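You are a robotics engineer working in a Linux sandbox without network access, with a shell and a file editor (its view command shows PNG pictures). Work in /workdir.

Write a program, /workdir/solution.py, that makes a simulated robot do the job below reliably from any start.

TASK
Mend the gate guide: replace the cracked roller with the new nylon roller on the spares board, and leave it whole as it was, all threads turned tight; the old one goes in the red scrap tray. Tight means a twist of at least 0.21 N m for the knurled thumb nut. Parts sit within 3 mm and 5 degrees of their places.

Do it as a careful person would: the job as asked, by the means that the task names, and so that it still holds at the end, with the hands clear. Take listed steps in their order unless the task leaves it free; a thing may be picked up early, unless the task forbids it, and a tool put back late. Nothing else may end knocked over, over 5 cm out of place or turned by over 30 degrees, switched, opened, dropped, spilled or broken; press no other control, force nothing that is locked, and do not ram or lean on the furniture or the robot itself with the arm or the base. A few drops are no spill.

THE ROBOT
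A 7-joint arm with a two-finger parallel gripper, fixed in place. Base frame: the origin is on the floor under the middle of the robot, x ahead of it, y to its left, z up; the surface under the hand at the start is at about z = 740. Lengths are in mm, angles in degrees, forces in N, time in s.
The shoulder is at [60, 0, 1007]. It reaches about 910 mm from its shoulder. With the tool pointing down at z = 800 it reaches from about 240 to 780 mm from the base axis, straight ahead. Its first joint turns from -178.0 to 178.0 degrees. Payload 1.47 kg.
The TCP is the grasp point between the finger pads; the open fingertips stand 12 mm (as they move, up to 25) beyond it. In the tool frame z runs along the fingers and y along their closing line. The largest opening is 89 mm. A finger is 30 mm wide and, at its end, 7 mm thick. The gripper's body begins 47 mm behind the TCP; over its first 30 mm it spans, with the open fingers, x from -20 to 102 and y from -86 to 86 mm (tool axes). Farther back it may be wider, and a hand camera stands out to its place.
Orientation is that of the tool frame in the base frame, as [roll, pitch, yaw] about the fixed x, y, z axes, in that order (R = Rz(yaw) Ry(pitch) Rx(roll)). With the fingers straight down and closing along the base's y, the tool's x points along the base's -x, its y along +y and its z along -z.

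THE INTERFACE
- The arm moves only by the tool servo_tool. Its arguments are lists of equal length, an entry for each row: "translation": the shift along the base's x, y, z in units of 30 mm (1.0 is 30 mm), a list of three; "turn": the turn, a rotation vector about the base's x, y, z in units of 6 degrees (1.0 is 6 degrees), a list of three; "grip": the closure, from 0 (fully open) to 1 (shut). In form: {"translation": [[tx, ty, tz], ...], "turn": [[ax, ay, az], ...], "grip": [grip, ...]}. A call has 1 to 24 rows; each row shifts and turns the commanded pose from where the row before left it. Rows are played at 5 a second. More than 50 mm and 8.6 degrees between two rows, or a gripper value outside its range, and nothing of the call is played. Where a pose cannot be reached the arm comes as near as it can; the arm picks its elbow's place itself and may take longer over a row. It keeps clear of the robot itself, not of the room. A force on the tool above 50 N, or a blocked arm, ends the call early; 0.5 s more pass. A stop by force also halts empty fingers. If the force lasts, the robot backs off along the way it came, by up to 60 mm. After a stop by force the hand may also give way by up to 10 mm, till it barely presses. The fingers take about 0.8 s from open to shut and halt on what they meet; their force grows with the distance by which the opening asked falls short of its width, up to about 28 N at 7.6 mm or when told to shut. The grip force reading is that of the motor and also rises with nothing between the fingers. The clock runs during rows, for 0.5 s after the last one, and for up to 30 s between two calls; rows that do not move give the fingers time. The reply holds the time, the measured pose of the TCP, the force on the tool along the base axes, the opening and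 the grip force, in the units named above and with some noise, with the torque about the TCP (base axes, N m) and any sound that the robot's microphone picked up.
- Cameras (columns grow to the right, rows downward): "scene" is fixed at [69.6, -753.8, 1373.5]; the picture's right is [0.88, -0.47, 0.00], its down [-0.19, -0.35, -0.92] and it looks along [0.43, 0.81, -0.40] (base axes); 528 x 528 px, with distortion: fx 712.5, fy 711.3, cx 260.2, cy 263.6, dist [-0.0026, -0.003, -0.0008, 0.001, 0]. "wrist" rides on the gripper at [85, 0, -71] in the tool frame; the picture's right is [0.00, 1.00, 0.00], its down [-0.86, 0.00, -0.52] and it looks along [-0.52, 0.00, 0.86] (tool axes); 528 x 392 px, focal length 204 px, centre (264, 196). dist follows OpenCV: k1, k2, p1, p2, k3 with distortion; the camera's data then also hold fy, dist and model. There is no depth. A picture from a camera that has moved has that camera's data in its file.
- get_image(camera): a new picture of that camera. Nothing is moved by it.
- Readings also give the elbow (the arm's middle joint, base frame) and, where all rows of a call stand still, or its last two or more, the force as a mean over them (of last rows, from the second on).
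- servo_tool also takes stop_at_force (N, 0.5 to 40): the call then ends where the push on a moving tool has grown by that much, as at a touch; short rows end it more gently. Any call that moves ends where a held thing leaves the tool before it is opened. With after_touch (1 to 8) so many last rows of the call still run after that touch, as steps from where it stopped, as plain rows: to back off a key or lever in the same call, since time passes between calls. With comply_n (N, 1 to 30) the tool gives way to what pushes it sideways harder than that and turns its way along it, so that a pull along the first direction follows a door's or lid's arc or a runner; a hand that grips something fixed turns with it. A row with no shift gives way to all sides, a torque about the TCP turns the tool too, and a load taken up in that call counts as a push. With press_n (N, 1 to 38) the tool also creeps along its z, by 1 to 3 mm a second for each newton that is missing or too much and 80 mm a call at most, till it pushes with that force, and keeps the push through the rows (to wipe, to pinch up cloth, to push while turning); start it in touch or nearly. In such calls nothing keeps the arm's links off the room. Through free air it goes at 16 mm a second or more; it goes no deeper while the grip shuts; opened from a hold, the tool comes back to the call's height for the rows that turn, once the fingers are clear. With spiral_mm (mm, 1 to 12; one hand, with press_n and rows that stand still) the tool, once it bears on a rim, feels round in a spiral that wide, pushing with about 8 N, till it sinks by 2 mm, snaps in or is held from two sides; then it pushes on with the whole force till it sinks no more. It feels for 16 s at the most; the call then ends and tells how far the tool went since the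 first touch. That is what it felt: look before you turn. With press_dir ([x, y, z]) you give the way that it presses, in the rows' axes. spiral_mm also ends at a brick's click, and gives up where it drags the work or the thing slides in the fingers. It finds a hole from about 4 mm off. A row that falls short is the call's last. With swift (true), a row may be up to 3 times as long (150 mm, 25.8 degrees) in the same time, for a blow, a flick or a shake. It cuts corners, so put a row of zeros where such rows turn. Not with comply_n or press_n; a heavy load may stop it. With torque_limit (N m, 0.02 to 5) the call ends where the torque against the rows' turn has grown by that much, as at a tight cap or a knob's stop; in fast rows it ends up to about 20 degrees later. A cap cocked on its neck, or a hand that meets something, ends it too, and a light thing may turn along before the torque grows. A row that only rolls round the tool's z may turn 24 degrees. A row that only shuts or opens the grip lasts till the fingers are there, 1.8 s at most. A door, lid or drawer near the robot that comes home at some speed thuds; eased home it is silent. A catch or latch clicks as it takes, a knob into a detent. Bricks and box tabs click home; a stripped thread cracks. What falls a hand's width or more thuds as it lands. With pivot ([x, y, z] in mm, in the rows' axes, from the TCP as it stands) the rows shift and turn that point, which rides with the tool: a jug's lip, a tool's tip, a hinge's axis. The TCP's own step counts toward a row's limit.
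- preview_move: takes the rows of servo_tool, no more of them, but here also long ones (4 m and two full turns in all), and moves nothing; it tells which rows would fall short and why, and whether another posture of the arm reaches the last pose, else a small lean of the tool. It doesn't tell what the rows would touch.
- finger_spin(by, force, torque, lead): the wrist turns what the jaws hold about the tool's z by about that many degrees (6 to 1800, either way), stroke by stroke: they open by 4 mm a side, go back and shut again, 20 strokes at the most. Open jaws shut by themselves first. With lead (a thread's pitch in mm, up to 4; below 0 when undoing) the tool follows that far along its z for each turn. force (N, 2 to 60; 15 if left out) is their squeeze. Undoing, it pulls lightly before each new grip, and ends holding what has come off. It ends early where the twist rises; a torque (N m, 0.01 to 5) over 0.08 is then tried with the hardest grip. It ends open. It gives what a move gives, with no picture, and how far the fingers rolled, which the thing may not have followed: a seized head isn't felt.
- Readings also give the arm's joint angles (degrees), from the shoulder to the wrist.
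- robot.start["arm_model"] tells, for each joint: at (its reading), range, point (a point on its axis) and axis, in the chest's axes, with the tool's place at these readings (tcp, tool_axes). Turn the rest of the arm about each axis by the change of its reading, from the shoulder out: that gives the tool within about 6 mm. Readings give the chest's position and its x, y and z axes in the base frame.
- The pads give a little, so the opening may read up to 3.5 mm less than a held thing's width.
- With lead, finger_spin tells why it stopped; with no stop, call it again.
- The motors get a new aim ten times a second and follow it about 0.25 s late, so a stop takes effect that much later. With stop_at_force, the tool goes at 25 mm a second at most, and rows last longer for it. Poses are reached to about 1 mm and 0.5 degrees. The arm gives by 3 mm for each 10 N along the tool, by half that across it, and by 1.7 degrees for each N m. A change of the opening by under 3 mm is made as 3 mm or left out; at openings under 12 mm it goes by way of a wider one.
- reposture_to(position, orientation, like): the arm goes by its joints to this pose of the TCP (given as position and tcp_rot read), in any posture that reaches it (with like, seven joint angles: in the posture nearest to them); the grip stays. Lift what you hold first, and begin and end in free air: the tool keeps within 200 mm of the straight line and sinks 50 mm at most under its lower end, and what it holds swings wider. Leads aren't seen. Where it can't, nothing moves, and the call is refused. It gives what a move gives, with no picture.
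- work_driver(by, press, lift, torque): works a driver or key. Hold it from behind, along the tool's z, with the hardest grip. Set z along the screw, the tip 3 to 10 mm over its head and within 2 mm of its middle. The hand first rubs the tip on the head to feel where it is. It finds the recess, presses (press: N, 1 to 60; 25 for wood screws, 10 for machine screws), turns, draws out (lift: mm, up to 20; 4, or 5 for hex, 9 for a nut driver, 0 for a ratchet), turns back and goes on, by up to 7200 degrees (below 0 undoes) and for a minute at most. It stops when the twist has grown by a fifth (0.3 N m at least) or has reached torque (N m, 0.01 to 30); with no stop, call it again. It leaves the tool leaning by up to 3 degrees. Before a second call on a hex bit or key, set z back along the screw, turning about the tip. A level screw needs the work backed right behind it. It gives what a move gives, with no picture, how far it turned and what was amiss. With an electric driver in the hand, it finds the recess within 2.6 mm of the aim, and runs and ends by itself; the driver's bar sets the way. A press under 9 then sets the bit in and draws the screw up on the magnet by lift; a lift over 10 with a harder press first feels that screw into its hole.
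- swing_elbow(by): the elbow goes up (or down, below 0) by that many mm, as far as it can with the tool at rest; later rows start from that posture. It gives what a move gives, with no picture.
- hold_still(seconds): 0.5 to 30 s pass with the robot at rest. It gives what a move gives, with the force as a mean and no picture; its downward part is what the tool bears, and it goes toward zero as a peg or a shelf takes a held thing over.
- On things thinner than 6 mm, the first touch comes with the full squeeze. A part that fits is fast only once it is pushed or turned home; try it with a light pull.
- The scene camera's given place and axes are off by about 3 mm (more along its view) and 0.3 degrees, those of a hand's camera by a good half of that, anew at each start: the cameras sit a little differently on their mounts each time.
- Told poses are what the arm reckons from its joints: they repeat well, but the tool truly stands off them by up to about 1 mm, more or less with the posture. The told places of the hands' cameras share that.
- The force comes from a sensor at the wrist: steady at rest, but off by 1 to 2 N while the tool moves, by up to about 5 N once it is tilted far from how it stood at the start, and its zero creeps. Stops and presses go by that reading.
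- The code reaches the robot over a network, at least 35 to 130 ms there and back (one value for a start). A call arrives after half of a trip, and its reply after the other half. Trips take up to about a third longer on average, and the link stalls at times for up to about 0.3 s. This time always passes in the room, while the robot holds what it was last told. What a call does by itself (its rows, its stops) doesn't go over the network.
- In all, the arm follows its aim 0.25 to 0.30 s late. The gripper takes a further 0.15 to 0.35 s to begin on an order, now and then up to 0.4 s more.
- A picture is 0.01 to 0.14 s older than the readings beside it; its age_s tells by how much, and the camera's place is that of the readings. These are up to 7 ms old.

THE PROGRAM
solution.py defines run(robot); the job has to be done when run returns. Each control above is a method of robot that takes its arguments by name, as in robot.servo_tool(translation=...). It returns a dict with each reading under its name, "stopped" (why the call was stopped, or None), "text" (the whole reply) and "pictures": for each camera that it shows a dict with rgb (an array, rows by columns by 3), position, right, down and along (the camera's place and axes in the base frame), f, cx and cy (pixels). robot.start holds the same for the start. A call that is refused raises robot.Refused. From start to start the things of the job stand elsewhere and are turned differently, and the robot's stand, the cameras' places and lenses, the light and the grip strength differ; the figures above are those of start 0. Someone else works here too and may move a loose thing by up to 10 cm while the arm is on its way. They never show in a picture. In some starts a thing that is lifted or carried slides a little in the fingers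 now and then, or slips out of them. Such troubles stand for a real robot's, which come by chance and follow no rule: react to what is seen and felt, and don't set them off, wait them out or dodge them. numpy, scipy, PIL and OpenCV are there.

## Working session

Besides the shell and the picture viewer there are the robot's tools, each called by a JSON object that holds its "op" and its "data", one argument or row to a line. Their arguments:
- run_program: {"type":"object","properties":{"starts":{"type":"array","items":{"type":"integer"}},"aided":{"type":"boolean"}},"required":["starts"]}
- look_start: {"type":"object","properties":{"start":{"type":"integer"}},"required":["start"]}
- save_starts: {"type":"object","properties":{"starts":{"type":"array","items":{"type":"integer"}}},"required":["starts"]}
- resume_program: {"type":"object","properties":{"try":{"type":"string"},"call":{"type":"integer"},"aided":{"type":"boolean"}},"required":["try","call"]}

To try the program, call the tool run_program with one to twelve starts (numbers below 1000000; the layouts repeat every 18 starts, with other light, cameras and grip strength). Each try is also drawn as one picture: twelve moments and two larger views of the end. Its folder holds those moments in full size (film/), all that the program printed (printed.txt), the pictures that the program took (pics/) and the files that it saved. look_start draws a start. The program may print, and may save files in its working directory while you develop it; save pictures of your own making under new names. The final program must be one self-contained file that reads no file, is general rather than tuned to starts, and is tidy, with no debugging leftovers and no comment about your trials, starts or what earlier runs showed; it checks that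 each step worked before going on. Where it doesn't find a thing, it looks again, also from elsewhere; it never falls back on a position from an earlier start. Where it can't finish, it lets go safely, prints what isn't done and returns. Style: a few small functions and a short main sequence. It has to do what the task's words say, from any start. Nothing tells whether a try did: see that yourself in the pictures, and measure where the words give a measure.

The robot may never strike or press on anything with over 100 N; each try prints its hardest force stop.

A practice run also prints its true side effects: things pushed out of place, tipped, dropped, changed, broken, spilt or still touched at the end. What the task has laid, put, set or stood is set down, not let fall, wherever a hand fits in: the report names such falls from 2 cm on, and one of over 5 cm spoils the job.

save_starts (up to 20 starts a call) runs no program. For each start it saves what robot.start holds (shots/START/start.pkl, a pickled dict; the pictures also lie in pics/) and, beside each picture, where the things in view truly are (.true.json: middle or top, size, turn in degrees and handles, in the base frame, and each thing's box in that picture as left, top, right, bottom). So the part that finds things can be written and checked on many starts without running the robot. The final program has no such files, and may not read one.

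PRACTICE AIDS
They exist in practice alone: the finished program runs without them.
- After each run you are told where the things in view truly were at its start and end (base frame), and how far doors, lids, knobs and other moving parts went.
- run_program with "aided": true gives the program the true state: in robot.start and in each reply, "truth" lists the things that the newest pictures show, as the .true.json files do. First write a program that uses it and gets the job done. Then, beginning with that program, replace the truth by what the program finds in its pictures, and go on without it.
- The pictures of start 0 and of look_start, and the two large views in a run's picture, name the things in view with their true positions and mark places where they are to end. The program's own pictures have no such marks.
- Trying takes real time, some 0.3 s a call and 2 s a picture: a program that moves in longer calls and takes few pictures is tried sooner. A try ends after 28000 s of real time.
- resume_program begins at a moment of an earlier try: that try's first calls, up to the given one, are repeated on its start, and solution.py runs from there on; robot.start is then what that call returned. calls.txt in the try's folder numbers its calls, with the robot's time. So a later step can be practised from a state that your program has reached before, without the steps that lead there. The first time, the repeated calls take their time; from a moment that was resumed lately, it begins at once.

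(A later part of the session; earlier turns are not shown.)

```bash
cd /workdir && wc -l src/* && cat src/1_head.py src/2_vision.py
```

```text
  164 src/1_head.py
  237 src/2_vision.py
  110 src/3_arm.py
  277 src/4_bench.py
  311 src/5_job.py
 1099 total
"""Mend the gate guide: swap its cracked roller for the new one and screw it together again.

Everything is found with the wrist camera, by fitting the outlines of simple solids to its
pictures. Lengths are in mm, angles in degrees. The pose of a thing or of the hand is the array
[x, y, z, yaw, tilt]: yaw is a heading, and tilt leans the thing's axis (or the fingers) that way.
"""
import itertools
import math

import cv2
import numpy as np
from scipy import ndimage
from scipy.optimize import least_squares
from scipy.spatial.transform import Rotation

TABLE = 740.0
STUD_TIP = TABLE + 98
NUT_RISE = 7.0                         # from a tight nut up to one that rests on the first thread
PITCH = 1.25
TIGHT = 0.3                            # N m, with a margin over the 0.21 asked for
CLOSE_LOOK = TABLE + 155               # TCP height for pictures of the guide
SURVEY = TABLE + 330                   # TCP height at which the hand clears the placard
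SHOULDER = np.array([60.0, 0.0, 1007.0])
CAMERA = np.array([85.0, 0.0, -71.0])  # in the tool frame
FULL_OPENING = 89.0
LEAN_BACK, LEAN_OUT = -28, 62          # as far as the hand can lean when it is down at the table
TRIES = 5
UP = np.array([0.0, 0.0, 1.0])
X, Y, Z, YAW, TILT = range(5)


class Mishap(Exception):
    """A step didn't work, and is worth another try."""


# ---------------------------------------------------------------- geometry

def wrap(angle, period=360):
    return (angle + period / 2) % period - period / 2


def heading(yaw):
    return np.array([math.cos(math.radians(yaw)), math.sin(math.radians(yaw)), 0.0])


def bearing(point):
    return math.degrees(math.atan2(point[Y] - SHOULDER[Y], point[X] - SHOULDER[X]))


def gap(a, b):
    """Level distance between two points or poses."""
    return math.hypot(a[X] - b[X], a[Y] - b[Y])


def pose_of(point, z, yaw=0.0, tilt=0.0):
    return np.array([point[X], point[Y], z, yaw, tilt], float)


def shifted(pose, shift):
    return pose + np.r_[shift, 0.0, 0.0]


def thing_axes(pose):
    return Rotation.from_euler("ZY", pose[3:], degrees=True).as_matrix()


def tool_axes(pose):
    return thing_axes(pose * [1, 1, 1, 1, -1]) * [1, -1, -1]


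def placed(points, pose):
    return points @ thing_axes(pose).T + pose[:3]


def hand_pose(point, offset, yaw, lean=0.0):
    """The hand's pose that brings a place in the tool frame to a point."""
    pose = pose_of(point, point[Z], bearing(point) + wrap(yaw - bearing(point)), lean)
    return shifted(pose, -tool_axes(pose) @ offset)


def corners(low, high):
    return np.array(list(itertools.product(*zip(low, high))), float)


def block(*size, step=1000):
    """Points all through a block."""
    return np.array(list(itertools.product(*(np.linspace(-s / 2, s / 2, math.ceil(s / step) + 1) for s in size))))


def cylinder(diameter, height, step=1000):
    """Rings of points round a cylinder."""
    return np.array([heading(a) * diameter / 2 + z for a in range(0, 360, 12) for z in block(0, 0, height, step=step)])


def grid(middle, half, z, step=4):
    """A level square of points, rows along x."""
    x, y = np.mgrid[-half:half + 1:step, -half:half + 1:step]
    return np.dstack([x + middle[X], y + middle[Y], np.full(x.shape, z)])


def fingertip(opening):
    """How far the fingertips stand beyond the TCP: the fingers swing on 55 mm links."""
    return math.sqrt(55 ** 2 - (opening / 2 - 9) ** 2) - 30


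def hand_boxes(opening):
    """Boxes (low, high) in the tool frame: fingers and knuckles, then body, camera and wrist."""
    y, tip = opening / 2, fingertip(opening)
    right = [((-15, y, -10), (15, y + 9, tip)), ((-18, y - 3, -47), (18, y + 26, -10))]
    left = [((lo[X], -hi[Y], lo[Z]), (hi[X], -lo[Y], hi[Z])) for lo, hi in right]
    return np.array(right + left + [((-24, -y - 42, -80), (30, y + 42, -47)), ((30, -24, -130), (103, 24, -47)),
                                    ((-56, -58, -215), (56, 58, -80)), ((-118, -70, -290), (56, 70, -215))], float)


def over_table(pose, boxes):
    """The TCP height at which the boxes would touch the table."""
    rise = tool_axes(pose)[Z]
    return TABLE - (boxes * rise).min(axis=1).sum(axis=1).min()


def over_things(pose, boxes, points, margin):
    """The TCP height down to which the boxes, coming from above, keep a margin from the points."""
    axes = tool_axes(pose)
    local = (points - [pose[X], pose[Y], 0]) @ axes
    ends = (local[:, None, None] - (boxes + [[-margin], [margin]])) / (axes[Z] + 1e-9)
    top, bottom = ends.max(axis=2).min(axis=2), ends.min(axis=2).max(axis=2)
    return top[top > bottom].max(initial=TABLE)


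def reachable(pose):
    """Whether the wrist, 247 behind the TCP and 76 to the shoulder's side, has room and reach."""
    along = tool_axes(pose)[:, Z]
    flange = pose[:3] - 247 * along - SHOULDER
    axial = flange @ along
    radial = np.linalg.norm(flange - axial * along)
    return (math.hypot(axial, radial - 76) < 640 and gap(flange, (0, 0)) > 230
            and abs(pose[YAW] - bearing(pose)) < 155)


class Thing:
    """A block (length, width, height) or a cylinder (diameter, height), with its pose once known."""

    def __init__(self, name, colour, size, outline=None, seat=None, collar=0.0, finger_room=1.5):
        self.name, self.colour, self.round = name, colour, len(size) == 2
        self.length, self.width, self.height = size[0], size[-2], size[-1]
        solid = cylinder if self.round else block
        self.body = solid(*size, step=8)
        self.outline = solid(*size) if outline is None else outline     # what shows, inside the chamfers
        self.seat = seat                                # its middle, along the guide and over the table
        self.collar = collar                            # how far it reaches below the body
        self.foot = self.height / 2 + collar
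        self.finger_room = finger_room                  # the fingers stay so far above its foot
        self.mounted, self.pose = False, None
        self.mirage = 0.0                               # how far above its seat it shows when it is on it

    def covers(self, point, margin=0.0):
        """Whether a point lies over or under this block."""
        along, across, _ = np.abs((point[:3] - self.pose[:3]) @ thing_axes(self.pose))
        return along < self.length / 2 - margin and across < self.width / 2 - margin

    def depth(self, pose):
        """How far its lowest point lies below its middle."""
        cos, sin = heading(pose[TILT])[:2]
        return max(self.height / 2 * abs(cos) + self.length / 2 * abs(sin), self.foot * cos)


# ---------------------------------------------------------------- pictures

def ramp(values, zero, one):
    return np.clip((values - zero) / (one - zero), 0, 1)


def blur(image, sigma):
    return cv2.GaussianBlur(image, (0, 0), sigma)


def sample(image, pixels):
    return ndimage.map_coordinates(image, [pixels[..., 1], pixels[..., 0]], order=1)


class Camera:
    """What is learnt about the wrist camera: the table's colour in it, and how it is mounted."""

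    def __init__(self, start):
        self.mount = np.zeros(6)        # shift (mm) and turn (degrees) in its own axes
        self.wood = np.ones(3)
        data = start["pictures"]["wrist"]
        picture = Picture(self, data, start["gripper_width"])
        pixels = picture.project(grid(start["position"], 150, TABLE, 6))
        column, row = pixels[sample(picture.visible, pixels) > 0.9].round().astype(int).T
        colours = blur(data["rgb"].astype(np.float32), 1.5)[row, column] + 1
        colours /= colours.mean(axis=1, keepdims=True)
        for spread in (1.0, 0.08, 0.05):
            self.wood = np.median(colours[np.abs(colours - self.wood).max(axis=1) < spread], axis=0)


class Picture:
    """A wrist picture, with its colours taken relative to the table's."""

    def __init__(self, camera, data, opening):
        self.camera = camera
        self.place = np.array(data["position"], float)
        self.axes = np.column_stack([data["right"], data["down"], data["along"]])
        self.focal = np.array([data["f"], data.get("fy", data["f"])])
        self.centre = np.array([data["cx"], data["cy"]], float)
        rgb = data["rgb"].astype(np.float32)
        if data.get("dist") is not None:
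            matrix = np.array([[self.focal[0], 0, data["cx"]], [0, self.focal[1], data["cy"]], [0, 0, 1]])
            rgb = cv2.undistort(rgb, matrix, np.array(data["dist"], float))
        self.visible = np.ones(rgb.shape[:2], np.float32)
        self.visible[int(self.centre[1] + 0.5 * self.focal[1]):] = 0
        from_tool = self.axes @ [[0, 1, 0], [-0.856, 0, -0.518], [-0.518, 0, 0.856]]
        for low, high in hand_boxes(opening)[:4]:
            self.hide((corners(low, high) - CAMERA) @ from_tool.T + self.place)
        self.read_colours(rgb / camera.wood.astype(np.float32))

    def read_colours(self, rgb):
        """Soft masks for each colour, and edge images that are free of wood grain and shadows."""
        red, green, blue = cv2.split(blur(rgb, 0.7))
        light = (red + green + blue) / 3
        warm, olive, yellow = (blur(channel, 0.8) / (blur(light, 0.8) + 5) for channel in
                               (red - blue, 2 * green - red - blue, green - blue))
        wood = (np.abs(blur(warm, 2)) < 0.12) & (np.abs(blur(olive, 3)) < 0.04) & (self.visible > 0)
        level = np.median(light[wood]) if wood.sum() > 2000 else np.median(light)
        grey, brass = ramp(warm, -0.12, -0.22), ramp(yellow, 0.2, 0.35) * ramp(olive, -0.05, 0.1)
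        glare = ramp(light, 185, 215) * cv2.dilate(blur(brass, 1), np.ones((17, 17)))
        self.masks = {"wood": wood.astype(np.float32), "grey": grey, "brass": np.maximum(brass, glare),
                      "white": grey * ramp(light / level, 1.0, 1.3), "red": ramp(olive, -0.2, -0.4),
                      "olive": ramp(blur(olive, 1), 0.04, 0.1) * (1 - brass)}
        scale = 0.5 * (level + light)
        self.edges = {"grey": (blue - red) / level, "white": (blue - red) / level,
                      "brass": np.maximum(0.5 * (green - blue) / scale, 0.2 * ramp(light / level, 1.4, 2.6)),
                      "red": 0.5 * (red - green) / scale, "olive": 2 * blur(olive, 0.8)}
        shade = np.log(rgb.mean(axis=2, dtype=float) + 10)
        self.details = [blur(shade, size) - blur(shade, 4 * size) for size in (2.5, 1)]

    def project(self, points, mount=None):
        mount = self.camera.mount if mount is None else mount
        turn = Rotation.from_rotvec(mount[3:], degrees=True).as_matrix()
        local = ((points - self.place) @ self.axes - mount[:3]) @ turn
        return local[..., :2] / np.maximum(local[..., 2:], 1.0) * self.focal + self.centre

    def hide(self, points):
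        """Leaves out what these points cover, with a rim round it."""
        hull = cv2.convexHull(self.project(points).clip(-5000, 5000).astype(np.int32))
        cv2.fillConvexPoly(self.visible, hull, 0)
        cv2.polylines(self.visible, [hull], True, 0, 8)

    def seen(self, colour, points):
        """How much each of these points shows the colour; 0 where it can't be seen."""
        return sample(self.masks[colour] * self.visible, self.project(points))

    def cover(self, thing, pose):
        """How much of a thing at this pose shows its colour."""
        return self.seen(thing.colour, placed(thing.outline * 0.7, pose)).mean()

    def trace(self, solid, colour, pose, reach):
        """Points on a convex solid's outline, their outward normals in the picture, the pixels of
        the edges found within reach of them, and how far off these are (NaN where there is none)."""
        pixels = self.project(placed(solid, pose))
        hull = cv2.convexHull(pixels.astype(np.float32), returnPoints=False).ravel()
        hull = np.r_[hull, hull[0]]
        sides = np.diff(pixels[hull], axis=0)
        ends = np.r_[0, np.cumsum(np.linalg.norm(sides, axis=1))]
        steps = np.arange(0.5, ends[-1], max(2.0, ends[-1] / 250))
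        points = np.column_stack([np.interp(steps, ends, solid[hull, k]) for k in range(3)])
        normals = sides[np.searchsorted(ends, steps) - 1][:, ::-1] * [1, -1]
        normals /= np.linalg.norm(normals, axis=1, keepdims=True)
        at = self.project(placed(points, pose))
        offsets = np.arange(-reach - 1.5, reach + 1.6, 0.5)
        lines = at[:, None] + normals[:, None] * offsets[:, None]
        clear = sample(self.visible, lines).min(axis=1) > 0.9
        along = normals[:, None, ::-1] * [1, -1]
        profile = sum(sample(self.edges[colour], lines + k * along) for k in (-1, 0, 1)) / 3
        drop, offsets = profile[:, :-4] - profile[:, 4:], offsets[2:-2]
        best = np.argmax(drop[:, 1:-1], axis=1) + 1
        before, peak, after = (drop[np.arange(len(drop)), best + k] for k in (-1, 0, 1))
        off = offsets[best] + 0.25 * (after - before) / np.maximum(2 * peak - before - after, 1e-6)
        off[(peak < 0.035) | (peak < np.maximum(before, after))] = np.nan
        return points[clear], normals[clear], (at + normals * off[:, None])[clear], off[clear]


def fit(pictures, solids, pose, free, reaches=(8, 4, 2, 2), calibrate=False):
    """Moves the free entries of a pose (and, to calibrate, the camera's mount) till the outlines of
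    the solids (points, colour) lie on edges. Gives the pose and the share of the outline that does."""
    camera, pose, free = pictures[0].camera, np.array(pose, float), list(free)
    likely = np.array([1.7, 1.7, 3.0, 0.2, 0.2, 0.2])

    def trace(reach):
        return [(picture, *picture.trace(*solid, pose, reach)) for picture in pictures for solid in solids]

    def misses(values, traces):
        trial = pose.copy()
        trial[free] = values[:len(free)]
        mount = values[len(free):] if calibrate else None
        rows = [np.nan_to_num(((picture.project(placed(points, trial), mount) - edges) * normals).sum(axis=1))
                for picture, points, normals, edges, _ in traces]
        if not calibrate:                               # glare swells an outline all round
            rows = [row - 0.8 * row.sum() / max(len(row), 1) for row in rows]
        rows.append(0.02 * (trial - pose))
        return np.concatenate(rows + ([np.tile(0.15 * mount / likely, 20)] if calibrate else []))

    for reach in reaches:
        values = least_squares(misses, np.r_[pose[free], camera.mount if calibrate else []], args=(trace(reach),),
                               loss="cauchy", f_scale=reach / 4, max_nfev=8).x
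        pose[free] = values[:len(free)]
        if calibrate:
            camera.mount = values[len(free):]
    off = np.concatenate([traced[-1] for traced in trace(3)])
    return pose, np.nan_to_num(np.exp(-0.5 * off ** 2)).sum() / max(len(off), 20 * len(pictures))


def fit_thing(pictures, thing, pose, free, reaches=(8, 4, 2, 2)):
    return fit(pictures, [(thing.outline, thing.colour)], pose, free, reaches)


def track(picture, points, details, pose):
    """Shifts and turns a level pose till its points show the details that they showed before.
    Gives the pose and how alike they then are."""
    def seen(values, image):
        return sample(image, picture.project(placed(points, pose_of(values, pose[Z], values[2]))))

    values = pose[[X, Y, YAW]]
    for image, detail in zip(picture.details, details):
        values = least_squares(lambda step: seen(values + step, image) - detail, np.zeros(3),
                               loss="cauchy", f_scale=0.05, max_nfev=12).x + values
    return pose_of(values, pose[Z], values[2]), np.corrcoef(seen(values, image), detail)[0, 1]


def patches(pictures, thing, middle, half, heights, least, lone=1.0):
    """Poses, best first, at which all the pictures show a patch of the thing's colour and size.
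    The same colour round about counts against a patch, with the weight lone."""
    x, y, _ = grid((0, 0), 4 * int(thing.length / 8 + 7), 0).transpose(2, 0, 1)
    guesses, scores = list(itertools.product(heights, [0] if thing.round else range(0, 180, 6))), []
    for height, group in itertools.groupby(guesses, key=lambda guess: guess[0]):
        points = grid(middle, half, height)
        colour = np.min([picture.seen(thing.colour, points) for picture in pictures], axis=0)
        for u, v, _ in (heading(yaw) for _, yaw in group):
            out = (np.hypot(x, y) - thing.width / 2 if thing.round else
                   np.maximum(np.abs(x * u + y * v) - thing.length / 2, np.abs(y * u - x * v) - thing.width / 2))
            inside, around = out < 0, (out > min(thing.width / 5, 10)) & (out < 24)
            scores.append(cv2.filter2D(colour, -1, inside / inside.sum() - lone * around / around.sum()))
    score, which, found = np.max(scores, axis=0), np.argmax(scores, axis=0), []
    while score.max() > least and len(found) < 12:
        cell = np.unravel_index(score.argmax(), score.shape)
        found.append(pose_of(points[cell], *guesses[which[cell]]))
        score[np.linalg.norm(points - points[cell], axis=2) < max(30, thing.length / 2)] = 0
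    return found


def bars(pictures, thing, middle, half, heights):
    """Level poses, best first, at which the pictures show edges on all four sides of a block."""
    level, cells, found = grid((0, 0), half, thing.height / 2), (thing.length // 4, thing.width // 4), []
    for height, yaw in itertools.product(heights, range(0, 180, 5)):
        points, score = placed(level, pose_of(middle, height, yaw)), 0
        for picture in pictures:
            pixels = picture.project(points)
            image, visible = sample(picture.edges[thing.colour], pixels), sample(picture.visible, pixels)
            for axis, way in itertools.product((0, 1), (1, -1)):
                drop = visible * ramp(np.roll(image, way, axis) - np.roll(image, -way, axis), 0.02, 0.08)
                score += np.roll(ndimage.uniform_filter1d(drop, cells[1 - axis], 1 - axis), -way * cells[axis] // 2, axis)
        found.append((score.max(), pose_of(points.reshape(-1, 3)[score.argmax()], height, yaw)))
    return [pose for _, pose in sorted(found, key=lambda entry: -entry[0])]


def recognise(pictures, part, guesses):
    """The pose near one of the guesses, standing or fallen, that fits the pictures; or None."""
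    turns = [(0, 0)] + [(yaw, 90) for yaw in range(0, 180, 30) if part.round]
    best, best_quality = None, 0.45 if part.round else 0.56
    starts = ((0, ()), (0, (Z,)), (part.height / 2, ()))            # a guess may be the lit top alone
    for guess, (yaw, tilt), (lower, height) in itertools.product(guesses, turns, starts):
        free = (X, Y) if part.round and not tilt else (X, Y, YAW)
        pose = pose_of(guess, guess[Z] - part.foot - lower, guess[YAW] + yaw, tilt)
        pose, _ = fit_thing(pictures, part, shifted(pose, part.depth(pose) * UP), free + height, (7, 4))
        pose, quality = fit_thing(pictures, part, pose, (*free, Z) if part.round else range(5), (3, 3, 2))
        quality -= 0.05 * bool(tilt)
        if quality > best_quality and placed(part.outline, pose)[:, Z].min() > TABLE - 3:
            best, best_quality = pose, quality
    if best is not None and part.collar and best[TILT]:
        collar = cylinder(8, 0) - (part.foot - 2) * UP
        return max(best, best * [1, 1, 1, 1, -1],
                   key=lambda pose: sum(picture.seen(part.colour, placed(collar, pose)).sum() for picture in pictures))
    return best


def find_placard(picture, guide):
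    """The middle and the turn of the leaning placard, from its lower edge behind the guide; or None."""
    points = grid(guide, 600, TABLE)
    white = (picture.seen("white", points) > 0.5) & ((points - guide[:3]) @ heading(bearing(guide)) > -40)
    white = ndimage.binary_opening(ndimage.binary_fill_holes(white), iterations=8)
    if not white.any():
        return None
    labels = ndimage.label(white)[0]
    nearest = labels[white][np.linalg.norm(points[white] - guide[:3], axis=1).argmin()]
    hull = cv2.approxPolyDP(cv2.convexHull(points[labels == nearest][:, :2].astype(np.float32)), 6, True)[:, 0]
    sides = [(a, b) for a, b in zip(hull, np.roll(hull, -1, axis=0)) if gap(a, b) > 200]
    if not sides:
        return None
    a, b = min(sides, key=lambda side: gap(sum(side) / 2, guide))
    yaw = math.degrees(math.atan2(*(b - a)[::-1])) + 90
    return shifted(pose_of((a + b) / 2, TABLE + 132, yaw, 27), 67 * heading(yaw))
```

```bash
cd /workdir && cat src/3_arm.py src/4_bench.py
```

```text
# ---------------------------------------------------------------- the arm

class Arm:
    """Moves the hand on from the pose that it measures, and keeps track of the part that it holds."""

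    def __init__(self, robot):
        self.robot, self.held = robot, None
        self.offset, self.slant = None, None        # the part's middle in the tool frame; its tilt plus the lean
        self.note(robot.start)
        self.asked = self.opening

    def note(self, reply):
        """Takes in a reply; gives why the call was stopped, or an empty text."""
        self.joints, self.opening = reply["joint angles"], reply["gripper_width"]
        self.axes = Rotation.from_euler("xyz", reply["tcp_rot"], degrees=True).as_matrix()
        position, (x, y, z) = reply["position"], self.axes.T
        yaw = bearing(position) + wrap(math.degrees(math.atan2(y[X], -y[Y])) - bearing(position))
        if abs(yaw - bearing(position) + self.joints[6]) > 270:
            yaw -= math.copysign(360, self.joints[6])
        self.pose = pose_of(position, position[Z], yaw, math.degrees(math.atan2(x[Z], -z[Z])))
        if self.held:
            self.held.pose = self.carried(self.pose)
            if abs(self.opening - self.held.width) > 4:
                self.held = None
                raise Mishap("the fingers don't hold it")
        return reply["stopped"] or ""

    def carried(self, pose):
        """The held part's pose with the hand at this pose."""
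        return np.r_[pose[:3] + tool_axes(pose) @ self.offset, pose[YAW], self.slant - pose[TILT]]

    def rows(self, poses):
        turns = Rotation.from_matrix([self.axes] + [tool_axes(pose) for pose in poses])
        return {"translation": (np.diff([self.pose, *poses], axis=0)[:, :3] / 30).tolist(),
                "turn": ((turns[1:] * turns[:-1].inv()).as_rotvec(degrees=True) / 6).tolist(),
                "grip": [float(np.clip(1 - self.asked / FULL_OPENING, 0, 1))] * len(poses)}

    def can_reach(self, pose):
        return "fall short" not in self.robot.preview_move(**self.rows(np.linspace(self.pose, pose, 13)[1:]))["text"]

    def follow(self, path, speed, **options):
        """Goes through the poses in straight lines; tells whether the stop force, if any, was met."""
        poses = []
        for start, end in zip([self.pose, *path], path):
            count = max(np.linalg.norm((end - start)[:3]) * 5 / speed, np.linalg.norm((end - start)[3:]) / 8, 1)
            poses += list(np.linspace(start, end, math.ceil(count - 1e-6) + 1)[1:])
        rows = self.rows(poses)
        for first in range(0, len(poses), 24):
            stopped = self.note(self.robot.servo_tool(**{k: v[first:first + 24] for k, v in rows.items()}, **options))
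            if stopped and not (options and "force on the tool changed" in stopped):
                raise Mishap(f"the arm was stopped: {stopped}")
            if stopped:
                return True
        return False

    def settle(self, pose):
        """Goes to a pose close by, and works off what the joints' friction leaves of the way."""
        for near in np.arange(0.4, 0.8, 0.05):
            if gap(self.pose, pose) < near and np.abs(self.pose - pose).max() < 1:
                return
            self.follow([pose, pose], 40)

    def feel(self, pose, force, speed=15):
        """Goes to a pose slowly; tells whether it touched something on the way."""
        return self.follow([pose], speed, stop_at_force=force)

    def lift(self, height):
        """Goes straight up; lets go of a part that doesn't come along freely."""
        if not self.held:
            self.follow([shifted(self.pose, height * UP)], 100)
        elif self.feel(shifted(self.pose, height * UP), 9, 25):
            self.open(self.held.width + 16)
            raise Mishap("it is caught")

    def open(self, opening):
        self.held, self.asked = None, opening
        self.note(self.robot.servo_tool(translation=[[0, 0, 0]], turn=[[0, 0, 0]], grip=[1 - opening / FULL_OPENING]))

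    def grip(self, part, tilt=0.0):
        self.open(0)
        self.hold(part, tilt)

    def hold(self, part, tilt=0.0):
        """Takes it that the shut fingers have the part, if the opening agrees."""
        if abs(self.opening - part.width) > 3:
            raise Mishap(f"the fingers shut to {self.opening} mm")
        self.offset = (part.pose[:3] - self.pose[:3]) @ self.axes * [1, 0, 1]
        self.held, self.asked, self.slant = part, 0, tilt + self.pose[TILT]

    def spin(self, by, torque):
        """Screws the nut between the fingers down (or up, below 0); gives why that stopped."""
        self.held = None
        stopped = self.note(self.robot.finger_spin(by=by, lead=math.copysign(PITCH, by), force=25, torque=torque))
        self.asked = self.opening
        return stopped

    def straighten(self):
        """Brings the elbow back over the line from the shoulder to the hand, if the arm can."""
        turn = Rotation.from_matrix(self.axes).as_euler("xyz", degrees=True).tolist()
        like = [bearing(self.pose), -15, 0, 110, 0, 85, bearing(self.pose) - self.pose[YAW]]
        try:
            self.note(self.robot.reposture_to(position=self.pose[:3].tolist(), orientation=turn, like=like))
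        except self.robot.Refused:
            print("the arm keeps its posture")

    def picture(self, camera):
        self.note(self.robot.hold_still(seconds=0.5))
        return Picture(camera, self.robot.get_image(camera="wrist")["pictures"]["wrist"], self.opening)


# ---------------------------------------------------------------- the bench

def make_roller(name, colour, along):
    return Thing(name, colour, (40, 40), cylinder(39.5, 38.5), (along, 46), finger_room=18)


def make_spacer(along):
    return Thing("spacer", "brass", (24, 12), cylinder(23, 9), (along, 72))


def make_nut(along):
    return Thing("thumb nut", "brass", (30, 10), cylinder(28.5, 7.1), (along, 98), collar=6, finger_room=4)


class Bench:
    """Knows where the things are, looks for them, and takes the hand about among them."""

    def __init__(self, robot):
        self.arm, self.camera = Arm(robot), Camera(robot.start)
        self.guide = Thing("guide", "grey", (190, 100, 12), block(187.4, 98.5, 0) + 4.5 * UP)
        self.tray = Thing("tray", "red", (150, 130, 35))
        self.tray.body = self.tray.body[(np.abs(self.tray.body[:, :2]) > (68, 58)).any(axis=1)]
        self.placard = Thing("placard", "white", (0, 460, 297))
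        self.bridge = Thing("bridge", "grey", (136, 32, 8), block(135.4, 32.3, 0) + 3.4 * UP, (0, 83))
        self.nuts = [make_nut(45), make_nut(-45)]
        self.old, self.spacer = make_roller("cracked roller", "olive", 45), make_spacer(45)
        self.new = make_roller("new roller", "white", 45)
        self.sound = [make_roller("sound roller", "white", -45), make_spacer(-45)]
        studs = [Thing("stud", "grey", (12, 86), seat=(along, 55)) for along in (45, -45)]
        self.things = [self.bridge, *self.nuts, self.old, self.spacer, *self.sound, *studs]
        for part in self.things:
            part.mounted = True
        self.things += [self.guide, self.tray, self.placard, self.new]
        self.spots = None                               # points on the table, with the free room round each
        self.bumps = np.zeros((0, 3))                   # where the fingers met something that wasn't seen
        self.marks = None                               # points on the guide's plate, with the details they show

    def seat_of(self, part):
        along, height = part.seat
        return pose_of(self.guide.pose[:3] + along * heading(self.guide.pose[YAW]), TABLE + height, self.guide.pose[YAW])

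    def set_guide(self, pose):
        self.guide.pose = pose
        for part in self.things:
            if part.mounted:
                part.pose = self.seat_of(part)

    def others(self, *but):
        return [thing for thing in self.things if thing.pose is not None and thing not in but]

    def obstacles(self, *but):
        return np.vstack([self.bumps] + [placed(thing.body, thing.pose) for thing in self.others(*but)])

    def go(self, goal, opening=FULL_OPENING):
        """Takes the hand over whatever is in the way to a pose, or as low over it as is clear.
        A held part is carried low, so that it would not fall far."""
        arm, part = self.arm, self.arm.held
        width = part.width if part else max(opening, arm.opening)
        between = np.array([(-15, -width / 2, -47), (15, width / 2, fingertip(min(opening, arm.opening)))])
        if part:
            local = (placed(np.vstack([part.body, [-part.foot * UP]]), part.pose) - arm.pose[:3]) @ arm.axes
            between = np.array([local.min(axis=0), local.max(axis=0)])
        boxes, points = np.vstack([hand_boxes(width), [between]]), self.obstacles(part)
        steps = max(gap(goal, arm.pose) / 10, np.linalg.norm((goal - arm.pose)[3:]) / 4, 1)
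        path = np.linspace(arm.pose, goal, 2 * math.ceil(steps / 2) + 1)
        clear = np.array([max(over_table(pose, boxes) + 22, over_things(pose, boxes, points, 10)) for pose in path])
        end = pose_of(goal, max(goal[Z], clear[-1]), *goal[3:])
        path[:, Z] = np.maximum(ndimage.maximum_filter1d(clear, 5), TABLE if part else path[:, Z])
        if path[0, Z] > arm.pose[Z] + 2:
            arm.lift(path[0, Z] - arm.pose[Z])
        arm.asked = 0 if part else opening
        arm.follow([*path[2::2], end], 110 if part else 200)

    def picture(self, *hidden):
        picture = self.arm.picture(self.camera)
        for thing in hidden:
            picture.hide(placed(thing.outline, thing.pose))
        return picture

    def overview(self, point, hidden=(), lean=30):
        """A picture from high up, from as nearly over the point as the arm reaches."""
        yaw = bearing(point)
        self.go(pose_of(SHOULDER + np.clip(gap(point, SHOULDER) - 40, 380, 680) * heading(yaw), SURVEY, yaw, lean))
        return self.picture(*hidden)

    def survey(self):
        """Finds the guide, the camera's true mount, the cracked roller, the placard and the free table."""
        self.arm.follow([pose_of(self.arm.pose, max(SURVEY, self.arm.pose[Z]), *self.arm.pose[3:])], 150)
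        whole = [(self.guide.outline, "grey")] + [(part.outline + (part.seat[0], 0, part.seat[1] - 6), part.colour)
                                                  for part in (*self.nuts, self.bridge)]
        self.find_guide(whole)
        above = self.overview(self.guide.pose)
        self.placard.pose = find_placard(above, self.guide.pose)
        pictures = []
        for turn in (-135, -45, 45, 135):
            self.go(pose_of(self.guide.pose, CLOSE_LOOK + 25, bearing(self.guide.pose) + turn))
            pictures.append(self.picture())
        pose, quality = fit(pictures, whole, self.guide.pose, (X, Y, YAW), (10, 6, 3, 2, 2), calibrate=True)
        if quality < 0.5:
            raise Mishap("the guide doesn't show clearly")
        self.set_guide(fit(pictures, whole[1:3], pose, (X, Y, YAW), (2, 2))[0])
        self.map_table([above, *pictures])
        self.tell_rollers_apart(pictures)
        self.learn_plate()
        for nut in self.nuts:
            nut.mirage += self.rise_of(nut)

    def find_guide(self, whole):
        start = bearing(self.arm.pose)
        for turn in (0, 40, 80, -40, -80):
            point = SHOULDER + 520 * heading(np.clip(start + turn, -150, 150))
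            picture = self.overview(point)
            for guess in patches([picture], self.guide, point, 560, [TABLE + 6], 0.4):
                guess[YAW] = bearing(guess) + wrap(guess[YAW] - bearing(guess), 180)
                pose, quality = fit([picture], whole[:3], guess, (X, Y, YAW))
                nuts = [shifted(pose, nut.seat[0] * heading(pose[YAW]) + (nut.seat[1] - 6) * UP) for nut in self.nuts]
                if quality > 0.4 and sum(map(picture.cover, self.nuts, nuts)) > 0.9:
                    return self.set_guide(pose)
        raise Mishap("the guide isn't to be seen")

    def map_table(self, pictures):
        points = grid(self.guide.pose, 400, TABLE)
        wood = np.max([picture.seen("wood", points) for picture in pictures], axis=0) > 0.5
        room = 4 * ndimage.distance_transform_edt(np.pad(ndimage.binary_closing(wood, iterations=2), 1))[1:-1, 1:-1]
        self.spots = np.column_stack([points[::4, ::4].reshape(-1, 3), room[::4, ::4].ravel()])

    def room_at(self, points):
        """How far bare table reached round each of these points when it was mapped."""
        return self.spots[np.linalg.norm(self.spots[:, None, :2] - np.array(points)[:, :2], axis=2).argmin(axis=0), 3]

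    def tell_rollers_apart(self, pictures):
        """The cracked roller is the discoloured one."""
        for picture in pictures:
            for part in (self.bridge, *self.nuts):
                picture.hide(placed(part.body, part.pose))
        old, sound = (sum((picture.seen("olive", points) - picture.seen("white", points)).mean() for picture in pictures)
                      for points in (placed(part.body * 0.8, part.pose) for part in (self.old, self.sound[0])))
        if abs(old - sound) < 0.1:
            raise Mishap("it doesn't show which roller is cracked")
        if old < sound:
            for part in (self.old, self.new, self.spacer, *self.sound):
                part.seat = (-part.seat[0], part.seat[1])
            self.set_guide(self.guide.pose)

    def close_look(self, *hidden):
        """A picture from the one place over the guide that all its measures are taken from."""
        if max(abs(self.arm.joints[2]), abs(self.arm.joints[4])) > 70:
            self.go(pose_of(SHOULDER + 400 * heading(bearing(self.guide.pose)), SURVEY, self.guide.pose[YAW]))
            self.arm.straighten()
        self.go(pose_of(self.guide.pose, CLOSE_LOOK, self.guide.pose[YAW]))
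        picture = self.picture(*hidden)
        return picture, *fit_thing([picture], self.guide, self.guide.pose, (X, Y, YAW), (10, 5, 2, 2))

    def learn_plate(self):
        """Notes the look of the guide's plate, which from then on stands for the studs."""
        picture, pose, quality = self.close_look(*(part for part in self.things if part.mounted))
        if quality < 0.45 or gap(pose, self.guide.pose) > 4:
            raise Mishap("the guide has moved")
        points = block(self.guide.length + 6, self.guide.width + 6, 0, step=1.5) + self.guide.height / 2 * UP
        pixels = picture.project(placed(points, self.guide.pose))
        clear = sample(picture.visible, pixels) > 0.9
        self.marks = points[clear], [sample(image, pixels[clear]) for image in picture.details]

    def look_at_guide(self):
        """Measures the guide's place anew, as it is loose and shifts while it is worked on."""
        for _ in range(TRIES):
            picture, pose, _ = self.close_look()
            pose, likeness = max((track(picture, *self.marks, guess) for guess in (pose, self.guide.pose)),
                                 key=lambda result: result[1])
            if likeness > 0.55:
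                near = gap(pose, self.guide.pose) < 8
                self.set_guide(pose)
                if near:
                    return picture
                continue
            picture = self.overview(self.guide.pose)
            for guess in patches([picture], self.guide, self.guide.pose, 280, [TABLE + 6], 0.4)[:1]:
                guess[YAW] = self.guide.pose[YAW] + wrap(guess[YAW] - self.guide.pose[YAW], 180)
                self.set_guide(fit_thing([picture], self.guide, guess, (X, Y, YAW))[0])
        raise Mishap("the guide isn't to be seen")

    def rise_of(self, part):
        """How far above its seat a part shows on its stud."""
        picture = self.look_at_guide()
        seat = self.seat_of(part)
        part.pose, quality = max((fit_thing([picture], part, shifted(seat, rise * UP), (Z,), (4, 2, 2)) for rise in (0, 4, 8)),
                                 key=lambda result: result[1])
        if quality < 0.4 or picture.cover(part, part.pose) < 0.4 or not self.seated(part):
            part.pose, part.mounted = seat, False
            self.find(part)
        if not part.mounted:
            raise Mishap("it isn't on its stud")
        return part.pose[Z] - seat[Z] - part.mirage

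    def seated(self, part):
        seat = self.seat_of(part)
        askew = not part.round and abs(wrap(part.pose[YAW] - seat[YAW], 180)) > 4
        return gap(part.pose, seat) < 4 and not askew and -6 < part.pose[Z] - seat[Z] < (12 if part.collar else 6)

    def find_tray(self):
        """Looks for the tray round the guide, and measures it from over it."""
        for aside in (0, 0, 250, 0, -250, 0):
            point = self.guide.pose if self.tray.pose is None else self.tray.pose
            point = point[:3] + aside * heading(bearing(point) + 90)
            picture = self.overview(point)
            for guess in patches([picture], self.tray, point, 480, [TABLE + 17.5], 0.5)[:1]:
                self.tray.pose, quality = max((fit_thing([picture], self.tray, guess + (0, 0, 0, turn, 0), (X, Y, YAW))
                                               for turn in (0, 90)), key=lambda result: result[1])
                if quality > 0.35 and gap(self.tray.pose, point) < 120:
                    return
        raise Mishap("the scrap tray isn't to be seen")

    def find(self, part):
        """Finds a part: near where it was last, or else by looking over the bench."""
        if part.pose is not None and (self.examine(part, part.pose) or self.examine(part, self.guide.pose)):
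            return
        hidden, tried = self.look_alikes(part) + [self.guide] * (part is self.bridge), []
        for turn, (out, lean) in itertools.product((0, 28, -28, 56, -56), ((gap(self.guide.pose, SHOULDER), 30), (480, 5))):
            point = SHOULDER + out * heading(bearing(self.guide.pose) + turn)
            picture = self.overview(point, hidden, lean)
            guesses = [guess for guess in patches([picture], part, point, 520, [TABLE + part.height + 5], 0.2, lone=2)
                       if self.within_reach(guess) and all(gap(guess, other) > 40 for other in tried)]
            for guess in guesses[:3]:
                if self.examine(part, guess):
                    return
                tried.append(guess)
        raise Mishap("it isn't to be seen")

    def look_alikes(self, part):
        """The things that could be taken for the part."""
        return [thing for thing in self.others(part) if thing is self.placard or (thing.round and part.round
                and thing.colour == part.colour)]

    def within_reach(self, point):
        """Whether a point is neither too near, nor too far, nor by the wall behind the placard."""
        placard = self.placard.pose
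        return 250 < gap(point, SHOULDER) < 880 and (placard is None or (point - placard)[:3] @ heading(placard[YAW]) < 50)

    def at_rest(self, part, pose):
        """The pose seen, set onto the guide's plate, the tray's floor, the spares board or the table."""
        if self.guide.covers(pose) or self.tray.covers(pose):
            floor = TABLE + (12 if self.guide.covers(pose) else 4)
        else:
            floor = TABLE + (15 if pose[Z] - part.depth(pose) > TABLE + 7 else 0)
        if abs(pose[TILT]) < 2.5:
            pose[TILT] = 0
        if part.collar and not pose[TILT] and pose[Z] < floor + part.foot - 2:
            pose[TILT] = 180
        if pose[TILT] % 90 == 0 and abs(floor + part.depth(pose) - pose[Z]) < 6:
            pose[Z] = floor + part.depth(pose)
        return pose

    def examine(self, part, near, again=True):
        """Looks for a part from two sides of a place, and notes its pose if it is there.
        One that shows some way off is measured again from over it."""
        point, out = pose_of(near, TABLE + 25)[:3], bearing(near)
        boxes, points = hand_boxes(FULL_OPENING), self.obstacles(part)
        for lean, turn, back in itertools.product((15, 30, 45, 55), (0, 45, -45), (105, 150)):
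            views = [hand_pose(point, (10, side, back), out + turn, lean) for side in (-60, 60)]
            if all(reachable(view) and over_things(view, boxes, points, 12) < view[Z] + 20 for view in views):
                break
        else:
            return False
        pictures = []
        for view in views:
            self.go(view)
            pictures.append(self.picture(*self.look_alikes(part)))
        heights = TABLE + part.foot + np.arange(0, 100, 12)
        guesses = patches(pictures, part, point, 160, heights, 0.15) if part.round else bars(pictures, part, point, 200, heights)
        pose = recognise(pictures, part, guesses[:3] + [near, self.seat_of(part)])
        if pose is None or not self.within_reach(pose):
            return False
        part.pose = self.at_rest(part, pose)
        part.mounted = self.seated(part)
        return gap(pose, near) < 30 or not again or self.examine(part, pose, False)
```

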